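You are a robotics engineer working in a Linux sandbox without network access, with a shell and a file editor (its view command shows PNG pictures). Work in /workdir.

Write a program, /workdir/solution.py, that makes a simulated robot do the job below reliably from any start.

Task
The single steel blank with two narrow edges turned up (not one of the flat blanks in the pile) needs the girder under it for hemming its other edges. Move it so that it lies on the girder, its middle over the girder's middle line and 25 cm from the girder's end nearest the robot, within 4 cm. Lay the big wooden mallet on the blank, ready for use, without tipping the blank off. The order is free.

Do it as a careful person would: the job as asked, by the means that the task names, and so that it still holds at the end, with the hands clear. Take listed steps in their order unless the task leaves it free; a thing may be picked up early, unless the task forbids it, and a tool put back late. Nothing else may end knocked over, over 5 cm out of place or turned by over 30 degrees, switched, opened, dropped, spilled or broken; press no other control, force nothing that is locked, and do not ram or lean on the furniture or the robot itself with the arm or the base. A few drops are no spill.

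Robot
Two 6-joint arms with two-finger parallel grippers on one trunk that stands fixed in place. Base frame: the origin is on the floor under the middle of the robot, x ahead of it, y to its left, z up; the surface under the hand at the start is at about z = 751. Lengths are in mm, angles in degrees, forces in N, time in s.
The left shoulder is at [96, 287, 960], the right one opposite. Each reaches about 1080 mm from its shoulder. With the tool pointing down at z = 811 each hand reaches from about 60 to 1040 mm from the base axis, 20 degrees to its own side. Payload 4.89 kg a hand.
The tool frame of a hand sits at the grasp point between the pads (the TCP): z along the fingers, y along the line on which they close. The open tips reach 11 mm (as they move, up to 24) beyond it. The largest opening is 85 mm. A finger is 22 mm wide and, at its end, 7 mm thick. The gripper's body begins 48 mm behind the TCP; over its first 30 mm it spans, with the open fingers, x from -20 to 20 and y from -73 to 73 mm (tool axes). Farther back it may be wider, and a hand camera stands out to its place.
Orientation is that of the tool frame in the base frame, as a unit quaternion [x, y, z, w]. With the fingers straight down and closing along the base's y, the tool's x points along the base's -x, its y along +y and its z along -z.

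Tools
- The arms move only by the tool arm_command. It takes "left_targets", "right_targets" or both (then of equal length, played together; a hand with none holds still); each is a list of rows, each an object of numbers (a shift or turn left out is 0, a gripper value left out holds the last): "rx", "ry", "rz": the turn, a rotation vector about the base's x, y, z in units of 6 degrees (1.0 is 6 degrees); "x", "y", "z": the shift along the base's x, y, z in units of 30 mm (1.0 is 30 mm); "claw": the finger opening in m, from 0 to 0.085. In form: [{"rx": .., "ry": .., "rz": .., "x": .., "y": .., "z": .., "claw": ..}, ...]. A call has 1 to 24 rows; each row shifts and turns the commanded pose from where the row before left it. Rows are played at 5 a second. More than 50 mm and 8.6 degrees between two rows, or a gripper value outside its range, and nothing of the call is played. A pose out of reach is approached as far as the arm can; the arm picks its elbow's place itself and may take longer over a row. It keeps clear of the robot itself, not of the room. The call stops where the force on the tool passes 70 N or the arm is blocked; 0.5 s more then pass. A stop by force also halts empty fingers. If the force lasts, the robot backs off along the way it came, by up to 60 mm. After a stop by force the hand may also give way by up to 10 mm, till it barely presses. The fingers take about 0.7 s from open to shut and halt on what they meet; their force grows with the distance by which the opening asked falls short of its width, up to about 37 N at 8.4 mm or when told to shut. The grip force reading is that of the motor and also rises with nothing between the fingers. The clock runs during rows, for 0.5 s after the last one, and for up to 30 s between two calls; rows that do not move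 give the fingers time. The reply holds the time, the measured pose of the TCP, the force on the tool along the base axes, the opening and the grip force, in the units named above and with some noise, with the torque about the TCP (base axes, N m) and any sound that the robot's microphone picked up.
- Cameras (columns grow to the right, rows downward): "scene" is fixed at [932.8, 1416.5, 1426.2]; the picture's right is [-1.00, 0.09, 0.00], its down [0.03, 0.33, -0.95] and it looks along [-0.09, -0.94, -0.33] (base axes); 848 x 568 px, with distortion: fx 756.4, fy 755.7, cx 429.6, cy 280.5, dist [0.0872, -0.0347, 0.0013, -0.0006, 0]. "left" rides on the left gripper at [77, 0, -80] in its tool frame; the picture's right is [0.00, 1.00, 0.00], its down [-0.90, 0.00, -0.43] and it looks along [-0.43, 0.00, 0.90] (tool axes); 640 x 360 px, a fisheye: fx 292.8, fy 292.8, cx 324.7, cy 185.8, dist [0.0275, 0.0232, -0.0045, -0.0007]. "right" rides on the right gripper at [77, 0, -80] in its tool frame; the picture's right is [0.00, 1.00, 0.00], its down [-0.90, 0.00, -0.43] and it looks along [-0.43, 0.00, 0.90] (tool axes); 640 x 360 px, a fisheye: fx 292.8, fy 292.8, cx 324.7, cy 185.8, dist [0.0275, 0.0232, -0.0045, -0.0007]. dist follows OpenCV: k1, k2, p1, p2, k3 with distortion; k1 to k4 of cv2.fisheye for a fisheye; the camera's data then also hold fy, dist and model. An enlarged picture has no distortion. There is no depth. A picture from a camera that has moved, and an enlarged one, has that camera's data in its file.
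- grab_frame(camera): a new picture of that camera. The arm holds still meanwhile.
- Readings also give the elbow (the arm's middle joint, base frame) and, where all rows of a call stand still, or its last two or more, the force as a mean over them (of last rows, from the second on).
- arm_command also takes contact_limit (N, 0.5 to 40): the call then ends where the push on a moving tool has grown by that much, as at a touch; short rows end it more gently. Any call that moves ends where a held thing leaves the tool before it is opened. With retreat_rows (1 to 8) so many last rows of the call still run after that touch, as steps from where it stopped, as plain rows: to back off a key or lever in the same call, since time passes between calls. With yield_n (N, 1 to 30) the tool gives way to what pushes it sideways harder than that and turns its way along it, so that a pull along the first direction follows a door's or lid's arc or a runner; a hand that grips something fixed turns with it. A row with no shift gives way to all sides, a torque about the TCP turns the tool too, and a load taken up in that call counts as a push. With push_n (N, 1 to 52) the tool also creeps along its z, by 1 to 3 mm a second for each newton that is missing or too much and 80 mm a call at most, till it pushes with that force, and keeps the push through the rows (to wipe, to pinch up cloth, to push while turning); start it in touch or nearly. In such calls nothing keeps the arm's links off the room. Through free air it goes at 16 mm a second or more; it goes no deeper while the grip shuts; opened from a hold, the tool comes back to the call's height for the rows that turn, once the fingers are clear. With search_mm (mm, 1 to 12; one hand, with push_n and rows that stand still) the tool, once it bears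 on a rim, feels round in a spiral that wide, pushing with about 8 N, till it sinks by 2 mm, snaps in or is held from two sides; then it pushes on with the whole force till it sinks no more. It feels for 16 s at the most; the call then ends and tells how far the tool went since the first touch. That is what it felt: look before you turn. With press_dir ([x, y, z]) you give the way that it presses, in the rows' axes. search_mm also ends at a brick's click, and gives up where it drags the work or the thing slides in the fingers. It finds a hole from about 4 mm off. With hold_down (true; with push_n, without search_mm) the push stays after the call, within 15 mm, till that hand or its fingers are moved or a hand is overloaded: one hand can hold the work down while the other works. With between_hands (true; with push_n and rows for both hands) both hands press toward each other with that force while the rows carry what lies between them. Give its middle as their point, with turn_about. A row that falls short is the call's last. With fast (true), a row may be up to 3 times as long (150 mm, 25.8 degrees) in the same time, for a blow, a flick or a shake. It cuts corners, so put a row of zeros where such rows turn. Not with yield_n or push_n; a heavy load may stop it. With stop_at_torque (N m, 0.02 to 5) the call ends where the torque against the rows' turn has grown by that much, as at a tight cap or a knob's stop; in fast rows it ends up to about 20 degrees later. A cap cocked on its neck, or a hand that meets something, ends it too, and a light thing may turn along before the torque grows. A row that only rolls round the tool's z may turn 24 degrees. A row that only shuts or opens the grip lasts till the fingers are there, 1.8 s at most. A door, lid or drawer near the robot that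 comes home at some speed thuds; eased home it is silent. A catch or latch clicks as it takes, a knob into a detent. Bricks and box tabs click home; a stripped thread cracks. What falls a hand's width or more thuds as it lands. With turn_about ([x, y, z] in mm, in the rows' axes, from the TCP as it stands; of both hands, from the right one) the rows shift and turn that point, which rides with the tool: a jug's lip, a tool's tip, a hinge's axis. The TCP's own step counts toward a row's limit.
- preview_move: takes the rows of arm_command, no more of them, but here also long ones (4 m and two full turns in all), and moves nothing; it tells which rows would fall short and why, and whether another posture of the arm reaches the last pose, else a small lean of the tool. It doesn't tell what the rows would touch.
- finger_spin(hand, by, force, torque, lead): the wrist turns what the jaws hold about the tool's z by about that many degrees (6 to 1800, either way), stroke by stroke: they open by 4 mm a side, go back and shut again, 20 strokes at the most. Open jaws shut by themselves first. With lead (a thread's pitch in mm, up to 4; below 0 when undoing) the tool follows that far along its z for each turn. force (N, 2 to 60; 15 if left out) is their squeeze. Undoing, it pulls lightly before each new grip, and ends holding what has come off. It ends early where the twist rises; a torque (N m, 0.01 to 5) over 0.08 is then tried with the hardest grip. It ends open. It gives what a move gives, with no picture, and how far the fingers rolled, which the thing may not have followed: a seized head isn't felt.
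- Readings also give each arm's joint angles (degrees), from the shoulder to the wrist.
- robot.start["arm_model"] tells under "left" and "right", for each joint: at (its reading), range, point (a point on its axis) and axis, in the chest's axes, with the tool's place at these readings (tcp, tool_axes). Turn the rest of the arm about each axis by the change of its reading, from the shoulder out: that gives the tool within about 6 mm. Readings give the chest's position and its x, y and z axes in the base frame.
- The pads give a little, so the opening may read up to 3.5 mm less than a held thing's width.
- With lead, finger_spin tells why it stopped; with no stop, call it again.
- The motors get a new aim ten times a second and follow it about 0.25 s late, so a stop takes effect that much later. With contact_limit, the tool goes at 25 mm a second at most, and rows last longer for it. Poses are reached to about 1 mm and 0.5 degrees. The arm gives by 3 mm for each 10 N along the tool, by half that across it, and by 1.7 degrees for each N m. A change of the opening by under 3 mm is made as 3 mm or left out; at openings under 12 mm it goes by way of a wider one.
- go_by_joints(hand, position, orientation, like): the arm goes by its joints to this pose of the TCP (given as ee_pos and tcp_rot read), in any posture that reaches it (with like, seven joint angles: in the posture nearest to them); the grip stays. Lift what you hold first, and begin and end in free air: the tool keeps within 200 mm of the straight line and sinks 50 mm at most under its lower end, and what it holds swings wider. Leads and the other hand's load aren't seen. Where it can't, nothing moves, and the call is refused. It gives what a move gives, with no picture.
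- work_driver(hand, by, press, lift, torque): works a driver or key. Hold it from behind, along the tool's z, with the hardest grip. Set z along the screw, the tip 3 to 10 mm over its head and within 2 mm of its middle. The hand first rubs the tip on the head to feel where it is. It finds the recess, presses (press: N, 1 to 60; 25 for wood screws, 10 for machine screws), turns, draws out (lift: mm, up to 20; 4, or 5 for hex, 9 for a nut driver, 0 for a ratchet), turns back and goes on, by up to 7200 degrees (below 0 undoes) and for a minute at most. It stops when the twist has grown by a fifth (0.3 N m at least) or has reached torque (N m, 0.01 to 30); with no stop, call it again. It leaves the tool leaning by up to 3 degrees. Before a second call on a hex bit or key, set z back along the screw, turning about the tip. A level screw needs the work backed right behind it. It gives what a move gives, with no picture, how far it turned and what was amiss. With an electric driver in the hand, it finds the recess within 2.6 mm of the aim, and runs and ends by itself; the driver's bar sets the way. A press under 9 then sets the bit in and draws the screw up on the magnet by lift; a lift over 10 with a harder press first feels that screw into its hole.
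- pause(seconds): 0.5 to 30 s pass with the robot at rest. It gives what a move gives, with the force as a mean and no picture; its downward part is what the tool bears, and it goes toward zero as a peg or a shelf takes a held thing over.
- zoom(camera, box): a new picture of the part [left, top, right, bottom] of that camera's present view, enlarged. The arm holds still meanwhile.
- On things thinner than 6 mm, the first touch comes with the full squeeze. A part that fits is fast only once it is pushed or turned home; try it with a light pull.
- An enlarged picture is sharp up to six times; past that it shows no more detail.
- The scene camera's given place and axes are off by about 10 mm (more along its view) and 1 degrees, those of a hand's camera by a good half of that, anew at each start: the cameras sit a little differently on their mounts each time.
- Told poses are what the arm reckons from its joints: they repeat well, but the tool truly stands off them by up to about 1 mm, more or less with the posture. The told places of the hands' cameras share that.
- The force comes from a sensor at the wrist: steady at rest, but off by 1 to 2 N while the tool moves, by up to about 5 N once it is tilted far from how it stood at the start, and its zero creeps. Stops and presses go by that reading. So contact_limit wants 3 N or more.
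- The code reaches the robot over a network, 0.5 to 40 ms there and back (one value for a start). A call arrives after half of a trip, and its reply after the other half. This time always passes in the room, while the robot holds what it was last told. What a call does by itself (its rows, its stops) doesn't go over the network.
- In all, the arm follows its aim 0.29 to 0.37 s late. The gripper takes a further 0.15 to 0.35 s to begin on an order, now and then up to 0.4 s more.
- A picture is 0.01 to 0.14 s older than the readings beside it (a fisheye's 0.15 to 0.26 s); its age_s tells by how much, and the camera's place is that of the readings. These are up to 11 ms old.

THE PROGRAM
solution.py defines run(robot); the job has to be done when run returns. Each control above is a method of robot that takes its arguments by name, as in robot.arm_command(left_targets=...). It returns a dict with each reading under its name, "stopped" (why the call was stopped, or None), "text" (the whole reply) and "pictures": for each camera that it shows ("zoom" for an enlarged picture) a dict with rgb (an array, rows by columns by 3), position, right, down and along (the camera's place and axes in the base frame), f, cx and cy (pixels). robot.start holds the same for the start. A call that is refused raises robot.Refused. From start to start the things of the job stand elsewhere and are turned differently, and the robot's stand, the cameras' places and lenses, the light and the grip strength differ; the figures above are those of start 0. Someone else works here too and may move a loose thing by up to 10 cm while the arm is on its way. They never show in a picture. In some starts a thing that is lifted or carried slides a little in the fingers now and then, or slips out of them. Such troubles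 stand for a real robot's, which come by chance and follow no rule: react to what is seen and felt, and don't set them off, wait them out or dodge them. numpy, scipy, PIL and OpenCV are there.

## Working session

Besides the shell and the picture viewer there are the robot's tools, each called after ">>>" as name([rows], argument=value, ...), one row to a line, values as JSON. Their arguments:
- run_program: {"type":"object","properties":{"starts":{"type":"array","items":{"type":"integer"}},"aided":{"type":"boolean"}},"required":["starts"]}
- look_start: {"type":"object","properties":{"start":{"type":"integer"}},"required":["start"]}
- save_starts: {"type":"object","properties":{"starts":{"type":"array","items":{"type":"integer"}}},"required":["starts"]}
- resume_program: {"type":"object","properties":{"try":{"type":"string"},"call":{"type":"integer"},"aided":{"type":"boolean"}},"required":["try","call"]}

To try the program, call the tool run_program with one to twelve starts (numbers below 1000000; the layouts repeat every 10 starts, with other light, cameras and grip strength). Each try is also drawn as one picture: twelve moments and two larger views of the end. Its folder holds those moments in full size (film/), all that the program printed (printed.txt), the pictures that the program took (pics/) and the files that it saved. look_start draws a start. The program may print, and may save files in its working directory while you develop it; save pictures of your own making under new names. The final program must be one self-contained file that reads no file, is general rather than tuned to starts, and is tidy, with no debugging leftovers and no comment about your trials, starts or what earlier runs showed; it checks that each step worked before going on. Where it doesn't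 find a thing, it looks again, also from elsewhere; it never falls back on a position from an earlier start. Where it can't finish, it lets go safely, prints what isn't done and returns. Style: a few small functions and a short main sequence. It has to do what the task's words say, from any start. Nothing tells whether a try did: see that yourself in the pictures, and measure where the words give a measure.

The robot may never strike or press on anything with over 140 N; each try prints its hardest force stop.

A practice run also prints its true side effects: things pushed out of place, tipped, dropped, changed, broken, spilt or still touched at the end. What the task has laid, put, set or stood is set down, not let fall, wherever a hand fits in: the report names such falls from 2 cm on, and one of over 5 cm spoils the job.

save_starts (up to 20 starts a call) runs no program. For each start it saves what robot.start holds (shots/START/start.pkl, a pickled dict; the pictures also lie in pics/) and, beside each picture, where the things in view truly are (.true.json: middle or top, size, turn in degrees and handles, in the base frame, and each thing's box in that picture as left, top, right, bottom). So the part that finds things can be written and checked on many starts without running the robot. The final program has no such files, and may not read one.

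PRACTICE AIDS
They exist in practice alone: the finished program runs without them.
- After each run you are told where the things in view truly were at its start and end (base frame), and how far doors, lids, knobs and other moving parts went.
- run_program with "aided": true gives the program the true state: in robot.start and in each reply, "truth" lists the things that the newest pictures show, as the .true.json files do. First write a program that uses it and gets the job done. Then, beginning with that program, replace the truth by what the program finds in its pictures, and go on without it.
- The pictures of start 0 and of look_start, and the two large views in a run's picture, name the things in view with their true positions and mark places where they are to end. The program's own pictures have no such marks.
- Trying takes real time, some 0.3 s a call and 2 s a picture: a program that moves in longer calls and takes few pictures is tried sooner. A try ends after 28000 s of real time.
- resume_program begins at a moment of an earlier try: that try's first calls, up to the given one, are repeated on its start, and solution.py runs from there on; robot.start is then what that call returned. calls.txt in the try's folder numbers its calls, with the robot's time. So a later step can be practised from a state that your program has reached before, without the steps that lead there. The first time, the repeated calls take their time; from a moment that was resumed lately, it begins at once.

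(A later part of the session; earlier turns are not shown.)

```bash
cd /workdir; cat dev/main.py
```

```text
"""Draw the half-hemmed blank onto the girder and lay the wooden mallet on it.

Things are found by fitting their outlines to pairs of hand camera pictures.
A pose is an array: x, y, z, yaw, then the figures of the thing's shape.
Lengths are in mm, angles in degrees, forces in N.
"""
from collections import namedtuple
from contextlib import suppress

import cv2
import numpy as np
from scipy.optimize import minimize
from scipy.spatial.transform import Rotation as Rot

UP = np.array([0.0, 0.0, 1.0])
ARM_LENGTH = 800
WRIST_TWIST = 162
CAMERA_IN_TOOL = (77, 0, -80)
OPEN_TIPS = 11
USUAL_POSTURE = [-15, 0, 0, 90, 90, 90, -15]
LEVEL_POSTURE = [-23, 10, 0, 110, 30, -60, 90]  # wrist flipped, so that the fingers can lie level
WORK_AREA = np.array([540.0, 100.0, 930.0, 0.0])  # where the search for the girder begins
GIRDER_HEIGHT = 177
HEAD_RADIUS = 41.5
GOOD_FIT = 0.47

# Places in the girder's frame: along it from its near end, and to its left.
GOAL = (250, 0)
BLANK_AREA = (350, 70)  # where the search for the blank begins
BLANK_AIM, BLANK_AIM_YAW = (250, -8), -7  # a little askew, so that it is clear of the timber block
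TURNING_PLACE = (40, -540)
HANDOVER_PLACE = (-130, -80)


class Setback(Exception):
    """A step did not work."""


# ---------------------------------------------------------------- geometry

def turn(yaw, pitch=0.0, roll=0.0):
    return Rot.from_euler("ZYX", [yaw, pitch, roll], degrees=True)


def downward(yaw, lean=0.0):
    """Tool orientation with the fingers down, their tips leaning toward yaw."""
    return turn(yaw, 180 - lean)


def level(yaw, rise=0.0):
    """Tool orientation with the fingers level, one above the other, and the camera on the left."""
    return turn(yaw, 90 - rise) * turn(90)


def wrap(angle):
    return (angle + 180) % 360 - 180


def unit(vector):
    return vector / np.linalg.norm(vector)


def bearing(vector):
    return np.degrees(np.arctan2(vector[1], vector[0]))


def gap(a, b):
    return np.hypot(a[0] - b[0], a[1] - b[1])


def at(pose, along=0.0, left=0.0, up=0.0):
    """A point of the pose's frame, in the base frame."""
    return pose[:3] + turn(pose[3]).apply([along, left, up])


def within(pose, point):
    """A point of the base frame, in the pose's frame."""
    return turn(-pose[3]).apply(point[:3] - pose[:3])


def drawn_back(pos, rot, distance):
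    return pos - distance * rot.apply(UP), rot


def has_moved(before, after, tolerance):
    return gap(before, after) > tolerance or abs(wrap(before[3] - after[3])) > 5


# ---------------------------------------------------------------- the hands

class Hand:
    def __init__(self, robot, side):
        self.robot, self.side, self.reply = robot, side, robot.start
        self.sign = 1 if side == "left" else -1
        self.base = np.add(robot.start["chest position"], robot.start["arm_model"][side]["point"][0])
        self.rest = self.base + (400, 110 * self.sign, 260), downward(0)
        self.level_rest = self.base + (630, 30 * self.sign, 170), level(-10)
        self.camera_error = np.zeros(3)

    def read(self, name):
        return np.array(self.reply[f"{self.side}_{name}"], float)

    @property
    def pos(self):
        return self.read("ee_pos")

    @property
    def rot(self):
        return Rot.from_quat(self.read("tcp_rot"))

    def posture(self, pos, rot):
        """At a tool pose: bearing of the arm's plane, distance from shoulder to wrist, and turn of the last joint."""
        wrist = pos - rot.apply([0, 0, 242]) - self.base
        plane = bearing(wrist) + self.sign * np.degrees(np.arcsin(min(1, 133 / np.hypot(*wrist[:2]))))
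        normal = turn(plane).apply([0, 1, 0])
        link = unit(np.cross(rot.apply(UP), normal))
        return plane, np.linalg.norm(np.cross(wrist - 100 * link, normal)), bearing(rot.inv().apply(-link))

    def reaches(self, *poses):
        postures = [self.posture(*pose) for pose in poses]
        return all(stretch < ARM_LENGTH and abs(twist) < WRIST_TWIST for _, stretch, twist in postures)

    def play(self, rows, **options):
        """Play rows and let the arm settle; tell why it stopped early, if it did."""
        rows = rows + [{}, {}]
        for i in range(0, len(rows), 24):
            self.reply = self.robot.arm_command(**{f"{self.side}_targets": rows[i:i + 24]}, **options)
            if self.reply["stopped"]:
                return self.reply["stopped"]
        return None

    def rows_to(self, pos, rot, step):
        """Rows of a straight move, turning the way round that the last joint allows."""
        shift, swing = pos - self.pos, (rot * self.rot.inv()).as_rotvec(degrees=True)
        arm_turn = wrap(self.posture(pos, rot)[0] - self.posture(self.pos, self.rot)[0])
        last_joint = self.sign * self.read("joint angles")[6] + swing[2] - arm_turn
        spin = (wrap(last_joint) - last_joint) * UP
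        count = int(max(np.linalg.norm(shift) / step, (np.linalg.norm(swing + spin)) / 6.5)) + 1
        part = np.linspace(0, 1, count + 1)[:, None]
        way = Rot.from_rotvec(part * spin, degrees=True) * Rot.from_rotvec(part * swing, degrees=True)
        return [dict(zip(("x", "y", "z", "rx", "ry", "rz"), np.r_[shift / count / 30, twist / 6].tolist()))
                for twist in (way[1:] * way[:-1].inv()).as_rotvec(degrees=True)]

    def move(self, pos, rot, step=40):
        stopped = self.play(self.rows_to(pos, rot, step))
        if stopped or np.linalg.norm(self.pos - pos) > 25:
            raise Setback(stopped or f"the {self.side} hand fell short of its aim")

    def feel(self, pos, rot, force, step=5):
        """Move slowly; tell whether something was met on the way."""
        return bool(self.play(self.rows_to(pos, rot, step), contact_limit=float(force)))

    def refold(self, pos, rot, like):
        """Go to a pose in the posture nearest to the given joint angles."""
        self.reply = self.robot.go_by_joints(hand=self.side, position=pos.tolist(),
                                             orientation=rot.as_quat().tolist(), like=like)
        if self.reply["stopped"]:
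            raise Setback(self.reply["stopped"])

    def grip(self, opening):
        self.play([{"claw": opening / 1000}])

    def park(self):
        if self.read("joint angles")[5] < 10:
            self.move(*self.level_rest)
            self.refold(*self.rest, like=USUAL_POSTURE)
        elif np.linalg.norm(self.pos - self.rest[0]) > 20:
            self.move(*self.rest)

    def picture(self):
        pic = self.robot.grab_frame(camera=self.side)["pictures"][self.side]
        return with_edges(dict(pic, position=pic["position"] - self.camera_error))

    def survey(self, target, height, swing):
        """Two pictures of a place, taken side by side and as steeply as the arm's reach allows."""
        yaw = bearing(target - self.base) + swing
        for lean in range(12, 70, 3):
            rot = downward(yaw, lean - 20)
            eye = target + turn(yaw).apply([-height * np.tan(np.radians(lean)), 0, height])
            poses = [(eye + rot.apply(np.subtract((0, side, 0), CAMERA_IN_TOOL)), rot) for side in (-110, 110)]
            if self.reaches(*poses):
                break
        pictures = []
        for pose in sorted(poses, key=lambda pose: gap(pose[0], self.pos)):
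            self.move(*pose)
            pictures.append(self.picture())
        return pictures


# ---------------------------------------------------------------- outlines

def strokes(lines, spacing=8):
    """Polylines cut into short strokes: an array of (start, end) points."""
    pieces = []
    for line in lines:
        line = np.array([(*point, 0)[:3] for point in line], float)
        for a, b in zip(line, line[1:]):
            cuts = np.linspace(a, b, int(np.linalg.norm(b - a) / spacing) + 2)
            pieces += zip(cuts, cuts[1:])
    return np.array(pieces)


def girder_strokes():
    """The top face from its near end on. Crosswise ticks count against edges that run on past the end."""
    sides = [[(0, 66.5), (230, 66.5)], [(0, -66.5), (450, -66.5)]]
    ticks = [[(x, y - 1), (x, y + 1)] for x in range(-70, -5, 8) for y in (-66.5, 66.5)]
    return strokes(sides + ticks + 3 * [[(0, -66.5), (0, 66.5)]])


def blank_strokes():
    """The rim with its four notched corners."""
    corner = np.array([(226, 0), (226, 114), (202, 138.5), (169, 138.5), (169, 168), (152, 185), (0, 185)])
    return strokes([corner * (i, j) for i in (1, -1) for j in (1, -1)])


def flat_outline(model):
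    """Outline of a flat thing. Its shape: size in percent off the usual, then any tilts."""
    return lambda shape, eye: (1 + shape[0] / 100) * model @ turn(0, *shape[1:]).as_matrix().T


def rod_lines(a, b, radius_a, radius_b, eye):
    """The two sides and the two ends of a round rod, as seen from the eye."""
    axis = unit(b - a)
    side = unit(np.cross(axis, eye - a))
    front = np.cross(side, axis)
    arc = np.linspace(0.3, np.pi - 0.3, 12)[:, None]
    sides = [np.linspace(a + s * radius_a * side + 6 * axis, b + s * radius_b * side - 6 * axis, 20) for s in (1, -1)]
    return sides + [end + 0.9 * radius * (np.cos(arc) * side - np.sin(arc) * front * np.sign((eye - end) @ out))
                    for end, radius, out in ((a, radius_a, -axis), (b, radius_b, axis))]


def handle_end(shape):
    return np.array([-314 * (1 + shape[0] / 100), 0, 15 - HEAD_RADIUS - shape[1]])


def mallet_outline(shape, eye):
    """Outline about the head's middle. Its shape: size in percent and head radius in mm off the usual."""
    size, radius, butt = 1 + shape[0] / 100, HEAD_RADIUS + shape[1], handle_end(shape)
    face = np.array([0, 74 * size, 0])
    head = rod_lines(-face, face, radius, radius, eye)
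    handle = rod_lines(0.2 * butt, butt, 13 * size, 16 * size, eye)
    return np.concatenate([np.stack([line[:-1], line[1:]], 1) for line in head + handle[:2] + [handle[3][::3]]])


# spread: how far x, y, z, yaw and each figure of the shape may be off; sweep: the range of yaw that is searched
Thing = namedtuple("Thing", "name outline spread sweep")
GIRDER = Thing("girder", flat_outline(girder_strokes()), (6, 6, 12, 1.5, 2), 25)
BLANK = Thing("blank", flat_outline(blank_strokes()), (6, 6, 12, 1.5, 2, 1.5, 1.5), 50)
MALLET = Thing("mallet", mallet_outline, (6, 6, 12, 2, 4, 2), 180)


# ---------------------------------------------------------------- seeing

def project(pic, points):
    axes = np.array([pic["right"], pic["down"], pic["along"]])
    x, y, z = np.moveaxis((points - pic["position"]) @ axes.T, -1, 0)
    off_axis = np.hypot(x, y) + 1e-9
    angle = np.arctan2(off_axis, z)
    gain = angle * np.polyval([*pic["dist"][::-1], 1], np.minimum(angle, 1.5) ** 2) / off_axis
    return np.stack([pic["cx"] + pic["f"] * gain * x, pic["cy"] + pic["fy"] * gain * y], -1)


def sample(image, pixels):
    return cv2.remap(image, np.float32(pixels), None, cv2.INTER_LINEAR)


def blur(image, sigma):
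    return cv2.GaussianBlur(image, (0, 0), sigma)


def edge_field(rgb, clear):
    """For each pixel, cosine and sine of twice the direction of its edge, times a strength of up to 1."""
    light_and_colour = np.float32([[1 / 3, 1 / 3, 1 / 3], [1.5, 0, -1.5], [1, -2, 1]])
    dy, dx = np.gradient(blur(np.log(np.float32(rgb) + 15) @ light_and_colour.T, 1), axis=(0, 1))
    power = (dx * dx + dy * dy).sum(2)
    weight = cv2.erode(clear, np.ones((7, 7))) / (power + 0.7 * blur(power, 5) + np.median(power[clear > 0.5]) + 1e-9)
    return np.dstack([(dy * dy - dx * dx).sum(2), -2 * (dx * dy).sum(2)]) * weight[..., None]


def directions(ends):
    """The directions of strokes, in the form that edge_field gives."""
    dx, dy = (ends[:, 1] - ends[:, 0]).T
    return np.c_[dx * dx - dy * dy, 2 * dx * dy] / (dx * dx + dy * dy + 1e-9)[:, None]


def with_edges(pic):
    """The picture with its clear part (no lens rim, no open fingers) and its coarse and fine edges."""
    row, col = np.indices(pic["rgb"].shape[:2])
    side = abs(col - pic["cx"])
    fingers = (side > 80) & (row > 222 + 0.6 * np.maximum(side - 150, 0))
    clear = np.float32((np.hypot(side, row - pic["cy"]) < 315) & ~fingers)
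    fine = np.dstack([edge_field(pic["rgb"], clear), clear])
    return dict(pic, clear=clear, coarse=blur(fine, 2.5), fine=fine)


def outline_seen(thing, pose, eye):
    frame = turn(pose[3]).as_matrix()
    return thing.outline(pose[4:], (eye - pose[:3]) @ frame) @ frame.T + pose[:3]


def fit_of(thing, pose, pictures, edges="fine"):
    """How well the visible part of the outline lies on edges, from 0 to 1."""
    total = seen = 0
    for pic in pictures:
        ends = project(pic, outline_seen(thing, pose, pic["position"]))
        found = sample(pic[edges], ends.mean(1)[None])[0]
        total += (found[:, :2] * directions(ends)).sum(1).mean()
        seen += found[:, 2].mean()
    return total / max(seen, 0.6 * len(pictures))


def stencil_scores(field, ends):
    """The match of strokes (in cells, about their origin) at every cell of an edge field."""
    half = int(abs(ends).max()) + 2
    stencil = np.zeros((2 * half + 1, 2 * half + 1, 2), np.float32)
    col, row = np.rint(ends.mean(1) + half).astype(int).T
    np.add.at(stencil, (row, col), directions(ends))
    return sum(cv2.filter2D(field[..., k], -1, stencil[..., k], borderType=cv2.BORDER_CONSTANT) for k in (0, 1))


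def rough_poses(thing, pictures, guess, radius, cell=3):
    """The likeliest poses within a radius of the guess, from a top view at its height."""
    steps = np.arange(-radius - 350, radius + 350, cell)
    x, y = np.meshgrid(steps, steps)
    plane = guess[:3] + np.dstack([x, y, 0 * x])
    field = 0
    for pic in pictures:
        pixels = project(pic, plane)
        field += blur(edge_field(sample(pic["rgb"], pixels), sample(pic["clear"], pixels)), 1.5)
    eye = np.mean([pic["position"] for pic in pictures], axis=0)
    best, best_yaw = np.full(x.shape, -np.inf), np.zeros(x.shape)
    for yaw in guess[3] + np.arange(-thing.sweep, thing.sweep + 1, 2.5):
        rays = outline_seen(thing, np.r_[guess[:3], yaw, guess[4:]], eye) - eye
        ends = eye + rays * (guess[2] - eye[2]) / rays[..., 2:] - guess[:3]
        scores = stencil_scores(field, ends[..., :2] / cell)
        best_yaw[scores > best] = yaw
        best = np.maximum(best, scores)
    best[np.hypot(x, y) > radius] = -np.inf
    for _ in range(5):
        peak = np.unravel_index(best.argmax(), best.shape)
        yield np.r_[plane[peak], best_yaw[peak], guess[4:]]
        best[np.hypot(x - x[peak], y - y[peak]) < 15] = -np.inf


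def refined(thing, pictures, pose):
    change = np.zeros(len(pose))
    for edges, size in (("coarse", 0.8), ("fine", 0.4)):
        simplex = change + size * np.eye(len(pose) + 1, len(pose))
        change = minimize(lambda c: 0.003 * c[2:] @ c[2:] - fit_of(thing, pose + c * thing.spread, pictures, edges),
                          change, method="Nelder-Mead",
                          options=dict(initial_simplex=simplex, xatol=0.03, fatol=1e-3, maxfev=400)).x
    return pose + change * thing.spread


def locate(thing, pictures, guess, radius):
    """The thing's pose near the guess, or None if the pictures don't show it there."""
    guess = np.pad(guess, (0, len(thing.spread) - len(guess)))
    poses = [refined(thing, pictures, pose) for pose in (guess, *rough_poses(thing, pictures, guess, radius))]
    best = max(poses, key=lambda pose: fit_of(thing, pose, pictures))
    return best if fit_of(thing, best, pictures) > GOOD_FIT else None


def find(thing, hand, guess, radius):
    """Look for a thing on the girder's level, if need be from several sides."""
    for height, swing in ((420, 0), (380, -18), (460, 18)):
        pose = locate(thing, hand.survey(guess[:3], height, swing), guess, radius)
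        if pose is not None:
            return pose
    raise Setback(f"the {thing.name} was not found")


def felt_height(hand, girder):
    """The height of the girder's top, by a touch with the open fingertips."""
    rot = downward(girder[3])
    for height in (200, 45):
        hand.move(at(girder, 30, 0, height), rot, step=30)
    touched, top = hand.feel(at(girder, 30, 0, -25), rot, 4, step=2.5), hand.pos[2] - OPEN_TIPS
    hand.move(at(girder, 30, 0, 200), rot)
    if not touched or abs(top - girder[2]) > 28:
        raise Setback("the girder was not felt where it was seen")
    return top


def find_girder(left, right):
    """The middle of the near end of the girder's top. Its felt height also corrects the right camera."""
    first = find(GIRDER, right, WORK_AREA, 300)
    girder = find(GIRDER, right, np.r_[at(first, 100), first[3]], 250)
    right.park()
    error = (girder[2] - felt_height(left, girder)) * UP
    left.park()
    right.camera_error += error
    return np.r_[girder[:3] - error, girder[3]]


# ---------------------------------------------------------------- the blank

def pinch_pose(girder, blank):
    """Where to take the blank's near end by its faces, with the lower finger beside the girder."""
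    for spot in ((-196, 102), (-196, 120), (-142, 158)):
        if within(girder, at(blank, *spot))[1] > 100:
            pos = blank[:3] + turn(blank[3], *blank[5:]).apply([*spot, 3])
            return pos, level(blank[3] - 10)
    raise Setback("no free edge of the blank is in reach")


def pinch_blank(left, right, girder, blank):
    """Close in on the blank, watching that it stays where it was, and take it."""
    room = np.clip(within(girder, pinch_pose(girder, blank)[0])[0], 70, 160)
    for distance, height in ((room, 200), (room, 0), (60, 0), (0, 0)):
        pos, rot = drawn_back(*pinch_pose(girder, blank), distance)
        left.move(pos + height * UP, rot, step=20)
        before, blank = blank, find(BLANK, right, blank[:4], 200)
        if has_moved(before, blank, 15):
            raise Setback("the blank is no longer where it was")
    left.grip(0)
    return blank


def shunting(blank, aim):
    """Poses that square the blank up with little twist in the pinch: swing on its far end, push across, pull back."""
    far_end = np.array([226, -80])
    along, left, _ = within(aim, at(np.r_[at(blank, *far_end), aim[3]], *-far_end))
    return [np.r_[at(aim, *place), aim[3]] for place in ((along, left), (along + np.clip(left, 0, 120), 0), (0, 0))]


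def draw_blank(left, right, girder, blank):
    """Draw the held blank to its place, barely raised, and make up for any turning in the fingers."""
    aim = np.r_[at(girder, *BLANK_AIM)[:2], max(blank[2], girder[2]) + 22, girder[3] + BLANK_AIM_YAW]
    yaw, way = bearing(left.rot.apply(UP)), [aim]
    left.move(np.r_[left.pos[:2], aim[2]], level(yaw, 2.5), step=6)
    for _ in range(4):
        held = within(blank, left.pos)[:2]
        if gap(held, (-170, 120)) > 80:
            raise Setback("the blank did not follow the hand")
        yaw = max(yaw + aim[3] - blank[3], girder[3] - 30)
        for pose in way:
            left.move(at(pose, *held), level(yaw, 2.5), step=14)
        blank = find(BLANK, right, aim - (0, 0, 5, 0), 330)
        if gap(blank, aim) < 10 and abs(blank[3] - aim[3]) < 3:
            return
        way = shunting(blank, aim)


def shift_blank(left, right, girder, blank):
    right.park()
    left.refold(*left.level_rest, like=LEVEL_POSTURE)
    try:
        draw_blank(left, right, girder, pinch_blank(left, right, girder, blank))
    finally:
        rot = level(bearing(left.rot.apply(UP)))
        if left.read("width") < 20:
            left.feel(np.r_[left.pos[:2], girder[2] + 2], rot, 15, step=3)
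            left.grip(85)
        pos, rot = drawn_back(left.pos, rot, np.clip(within(girder, left.pos)[0] + 20, 0, 160))
        left.move(pos, rot, step=15)
        left.move(np.r_[pos[:2], girder[2] + 200], rot)
        right.park()


# ---------------------------------------------------------------- the mallet

def hands_for(left, right, girder, place):
    """The hand that works at a place, and the other one."""
    return (right, left) if within(girder, place)[1] < -200 else (left, right)


def find_mallet(left, right, girder, first):
    """Look at the given places first, then all round the girder; on the bench and on the blank."""
    places = [at(girder, *spot) for spot in ((130, -500), (-130, -100), (250, 0), (-80, -450), (380, -480), (50, 280))]
    for swing in (0, 25):
        for place in first + places:
            hand, other = hands_for(left, right, girder, place)
            other.park()
            levels = [girder[2] + HEAD_RADIUS - drop for drop in (GIRDER_HEIGHT, 0)]
            if gap(place, at(girder, *GOAL)) < 260:
                levels.reverse()
            pictures = hand.survey(np.r_[place[:2], levels[0]], girder[2] + 440 - levels[0], swing)
            for height in levels:
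                mallet = locate(MALLET, pictures, np.r_[place[:2], height, 0], 300)
                if mallet is not None:
                    return mallet
    raise Setback("the mallet was not found")


def handle_pose(mallet, hold, clearance):
    """The tool astride the handle, that far from the head. The hold is its orientation in the mallet's frame."""
    return at(mallet, -HEAD_RADIUS - mallet[5] - clearance, 0, -9), turn(mallet[3]) * hold


def holds_handle(hand):
    return 15 < hand.read("width") < 38


def way_to_girder(girder, mallet, hold):
    """Tool poses that lift the mallet and, if it lies off to the right, carry it low to the girder's end."""
    pos, rot = handle_pose(mallet, hold, 8)
    across, low = turn(girder[3] + 90) * hold, pos[2] + 55 - girder[2]
    along, left, _ = within(girder, mallet)
    poses = [(pos + 55 * UP, rot)]
    if left < -200:
        if along > -60 or abs(wrap(mallet[3] - girder[3] - 90)) > 45:
            poses += [(at(girder, *TURNING_PLACE, low), rot), (at(girder, *TURNING_PLACE, low), across),
                      (at(girder, HANDOVER_PLACE[0], -400, low), across)]
        poses += [(at(girder, *HANDOVER_PLACE, low), across)]
    return poses


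def way_onto_blank(girder, blank, mallet, hold, start, yaw):
    """Tool poses that raise the mallet and carry it along the girder till it is over the blank's middle."""
    high = 92
    middle = np.r_[at(girder, within(girder, blank)[0], 0, high + 9), yaw]
    laid = np.r_[at(middle, -handle_end(mallet[4:])[0] / 2 - 27), yaw, mallet[4:]]
    poses = [(np.r_[start[0][:2], girder[2] + high], start[1])]
    if mallet[2] < girder[2]:
        poses += [(at(girder, 110, 0, high), turn(yaw) * hold)]
    return poses + [handle_pose(laid, hold, 16)]


def plan_carry(hand, girder, blank, mallet):
    """A hold and tool poses that the arm can follow: onto the blank, or else to where the other hand takes over."""
    for lean in (20, 10, 0, -10):
        for roll, onto_blank in ((0, True), (0, False), (180, False), (180, True)):
            hold = downward(0, lean) * turn(roll)
            poses = way_to_girder(girder, mallet, hold)
            if onto_blank:
                poses += way_onto_blank(girder, blank, mallet, hold, poses[-1], girder[3] + roll)
            ends = [drawn_back(*handle_pose(mallet, hold, 32), room) for room in (0, 220)] + [drawn_back(*poses[-1], 100)]
            if len(poses) > 1 and hand.reaches(*poses, *ends):
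                return hold, poses
    raise Setback("the mallet is out of reach")


def close_in(hand, mallet, hold):
    """Come down over the mallet, looking on the way. Gives its pose as seen from there."""
    close_up = MALLET._replace(spread=(5, 5, 2, 2, 1, 1), sweep=10)
    for distance in (220, 120):
        hand.move(*drawn_back(*handle_pose(mallet, hold, 32), distance))
        before, mallet = mallet, locate(close_up, [hand.picture()], mallet, 60)
        if mallet is None or has_moved(before, mallet, 30):
            raise Setback("the mallet is no longer where it was")
    return mallet


def take_mallet(hand, mallet, hold):
    """Grip the handle hard by the head, so that the head can't sag, and lift it. Gives its weight."""
    empty = hand.read("ft_force")[2]
    pos, rot = handle_pose(mallet, hold, 32)
    if hand.feel(pos + 10 * UP, rot, 8):
        raise Setback("the fingers met something above the handle")
    hand.grip(42)
    lift = 6 if hand.feel(pos, rot, 6, step=3) else 0
    hand.move(np.r_[handle_pose(mallet, hold, 8)[0][:2], hand.pos[2] + lift], rot, step=4)
    hand.grip(0)
    if not holds_handle(hand):
        raise Setback("the fingers missed the handle")
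    hand.move(hand.pos + 55 * UP, rot, step=10)
    return empty - hand.read("ft_force")[2]


def let_go_of_mallet(hand, girder, weight):
    """Lower the mallet, if it is held, till something bears it; open and draw back."""
    hand.play([])
    if holds_handle(hand):
        lowest = np.r_[hand.pos[:2], girder[2] - GIRDER_HEIGHT + 15]
        hand.feel(lowest, hand.rot, np.clip(weight + 10, 12, 40), step=3)
    hand.grip(85)
    hand.move(*drawn_back(hand.pos, hand.rot, np.clip(girder[2] + 180 - hand.pos[2], 0, 200)), step=25)


def shift_mallet(left, right, girder, blank, mallet):
    """Lay the mallet on the blank, or else where the other hand can take it. Gives where it was let go."""
    hand, other = hands_for(left, right, girder, mallet)
    other.park()
    hold, poses = plan_carry(hand, girder, blank, mallet)
    mallet, weight = close_in(hand, mallet, hold), 10
    try:
        weight = take_mallet(hand, mallet, hold)
        for pose in poses[1:]:
            hand.move(*pose, step=25)
            if not holds_handle(hand):
                raise Setback("the mallet slipped out of the fingers")
    finally:
        let_go_of_mallet(hand, girder, weight)
    return poses[-1][0]


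def lies_on(blank, mallet):
    """Whether head and handle both rest on the blank, the head near its middle line."""
    head, butt = (within(blank, point) for point in (mallet, at(mallet, *handle_end(mallet[4:]))))
    return np.all(abs(head) < (200, 55, 70)) and np.all(abs(butt) < (226, 120, 45))


# ---------------------------------------------------------------- the job

def run(robot):
    left, right = Hand(robot, "left"), Hand(robot, "right")
    girder, mallet_places, blank_done, mallet_done = None, [], False, False
    for _ in range(14):
        try:
            left.park()
            if girder is None:
                girder = find_girder(left, right)
            blank = find(BLANK, right, np.r_[at(girder, *(GOAL if blank_done else BLANK_AREA)), girder[3]], 330)
            blank_done = gap(blank, at(girder, *GOAL)) < 25
            if not blank_done:
                shift_blank(left, right, girder, blank)
                continue
            mallet = find_mallet(left, right, girder, mallet_places)
            mallet_done = lies_on(blank, mallet)
            if mallet_done:
                break
            mallet_places = [shift_mallet(left, right, girder, blank, mallet)]
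        except (Setback, robot.Refused) as setback:
            print("Setback:", setback)
    for hand in (right, left):
        with suppress(Setback, robot.Refused):
            hand.park()
    print("The blank lies in its place." if blank_done else "Not done: the blank is not in its place.")
    print("The mallet lies on it." if mallet_done else "Not done: the mallet is not laid on the blank.")
```

```bash
cd /workdir; cat dev/faults.py; echo ------; cat dev/probe.py; ls runs | tail -30; cat dev/judge.py
```

```text
# ---- development only: forced faults, one per layout
_FAULTS = {0: 'drop_low', 1: 'drop_over_blank', 2: 'drop_high', 3: 'blank_slip', 4: 'false_mallet', 5: 'false_blank', 6: 'blank_turn', 7: 'drop_turning', 8: 'blank_slip_late', 9: 'drop_girder_end'}
_ENDS = [(513, 215), (498, 70), (585, 184), (581, 247), (498, 242), (571, 195), (580, 210), (490, -67), (567, 95), (507, -7)]
_F = dict(kind=None, n=0, girder=None)
_fg = find_girder
def find_girder(left, right):
    g = _fg(left, right); tops = [928.5, 924.5, 927.5, 917.5, 929.5, 925.5, 935.5, 925.5, 928.5, 927.5]
    k = int(np.argmin([gap(g, e) + 5 * abs(g[2] + .5 - t) for e, t in zip(_ENDS, tops)]))
    _F.update(kind=_FAULTS[k], girder=g); print('FAULT', k, _F['kind']); return g
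_mv = Hand.move
def _move(s, pos, rot, step=40):
    k, g = _F['kind'], _F['girder']; part = None
    if k and step == 25 and holds_handle(s):
        a, l, u = within(g, pos)
        if k == 'drop_low' and abs(l + 80) < 5 and u < 0: part = 0.45
        if k == 'drop_turning' and abs(l + 400) < 5: part = 0.1
        if k == 'drop_high' and u > 0 and a < 0: part = 0.6
        if k == 'drop_girder_end' and abs(a - 110) < 5: part = 0.95
        if k == 'drop_over_blank' and a > 200 and u > 0: part = 0.3
    if k and step == 14 and s.read('width') < 10:
        part = {'blank_slip': 0.35, 'blank_slip_late': 0.7}.get(k)
        if k == 'blank_turn':
            _F['kind'] = None; return _mv(s, pos, turn(14) * rot, step)
    if part is None: return _mv(s, pos, rot, step)
    rows = s.rows_to(pos, rot, step); _F['kind'] = None
    s.play(rows[:int(len(rows) * part) + 1]); s.grip(45 if step == 25 else 30)
    raise Setback('forced slip')
Hand.move = _move
_fm = find_mallet
def find_mallet(*a):
    m = _fm(*a)
    if _F['kind'] == 'false_mallet': _F['kind'] = None; m = np.r_[at(m, 90, 10), m[3:]]
    return m
_sb = shift_blank
def shift_blank(left, right, girder, blank):
    if _F['kind'] == 'false_blank': _F['kind'] = None; blank = np.r_[at(blank, 70, -60), blank[3:]]
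    return _sb(left, right, girder, blank)
------


# ---- development probe
import pickle as _pk, contextlib as _cl
np.set_printoptions(precision=1, suppress=True, linewidth=200)
_TR, _LOG, _T = {}, [], [0]
def _hd(d): return np.array([np.cos(np.radians(d)), np.sin(np.radians(d)), 0])
def _true(name):
    t = _TR.get({'girder': 'steel girder', 'blank': 'half-hemmed blank', 'mallet': 'wooden mallet'}[name])
    if not t: return None
    c = np.array(t['centre'])
    if name == 'girder':
        p = c - 800 * _hd(t['yaw'] + 90); p[2] = t['foot_top_z'][1]; return np.r_[p, t['yaw'] + 90, t['tilt']]
    if name == 'blank': return np.r_[c, t['yaw'] + 90, t['tilt']]
    k = t['size'][0] / 2 - 12 - t['size'][2] / 2
    return np.r_[c + _hd(t['yaw']) * k + UP * k * np.sin(np.radians(t['tilt'])), t['yaw'], t['tilt']]
_locate = locate
def locate(thing, pictures, guess, radius):
    p = _locate(thing, pictures, guess, radius); t = _true(thing.name)
    _LOG.append(dict(name=thing.name, spread=thing.spread, sweep=thing.sweep, pics=[{k: v for k, v in q.items() if k not in ('clear', 'coarse', 'fine')} for q in pictures], guess=guess, radius=radius, pose=p, true=t))
    s = f'SEE {len(_LOG)-1} t{_T[0]} {thing.name}{len(pictures)} '
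    if p is None: print(s, 'NONE', t)
    else: print(s, f'{fit_of(thing, p, pictures):.2f}', p, '' if t is None else f'err {np.r_[p[:3]-t[:3], wrap(p[3]-t[3])]} tilt {t[4]}')
    return p
_play = Hand.play
def _p(s, rows, **o):
    r = _play(s, rows, **o); _T[0] = s.reply['time']
    extra = [l for l in s.reply['text'].split('\n') if not l.startswith(('left', 'right', 'chest', 'time'))]
    print(' ', s.side[0], _T[0], s.pos, 'F', s.read('ft_force'), 'T', s.read('torque') * 10, 'w', s.read('width'), s.read('gripper_force'), 'q', s.read('joint angles').round().astype(int), o or '', ('TXT', extra) if extra else '')
    return r
Hand.play = _p
class _R:
    def __init__(s, r): s._r = r
    def __getattr__(s, k): return getattr(s._r, k)
    def grab_frame(s, **k):
        f = s._r.grab_frame(**k); _TR.update({x['name']: x for x in f.get('truth') or []}); return f
_run = run
def run(robot):
    _TR.update({x['name']: x for x in robot.start.get('truth') or []})
    try:
        with open('log.txt', 'w') as f, _cl.redirect_stdout(f):
            _run(_R(robot))
    finally:
        _pk.dump(_LOG, open('log.pkl', 'wb'))
        print(''.join(l for l in open('log.txt') if not l.startswith(('SEE', ' '))))
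009_start55
009_start56
009_start57
009_start58
010_start54
010_start57
010_start58
010_start62
010_start66
010_start69
011_start100
011_start101
011_start102
011_start103
011_start104
011_start105
011_start106
011_start107
011_start108
011_start109
012_start100
012_start101
012_start102
012_start103
012_start104
012_start105
012_start106
012_start107
012_start108
012_start109
"""usage: judge.py start:bx,by,bz:mx,my,mz ...  (true end positions, copied from the run's report)"""
import sys,numpy as np
G={0:(1313,243,840,-88),1:(1298,98,836,-88),2:(1381,268,839,-84),3:(1381,233,829,-91),4:(1297,200,841,-93),5:(1365,292,837,-83),6:(1378,266,847,-86),7:(1290,-38.5,837,-88),8:(1363,179,840,-84),9:(1307,-35,839,-92)}
for a in sys.argv[1:]:
    s,b,m=a.split(':'); g=G[int(s)%10]; b=np.array(b.split(','),float); m=np.array(m.split(','),float); h=np.radians(g[3]+90)
    goal=np.array(g[:2])-550*np.array([np.cos(h),np.sin(h)])
    print(s,'blank off goal %.0f, above top %.1f; mallet off blank middle %.0f, above it %.0f'%(np.hypot(*(b[:2]-goal)),b[2]-g[2]-88.5,np.hypot(*(m[:2]-b[:2])),m[2]-b[2]))
```

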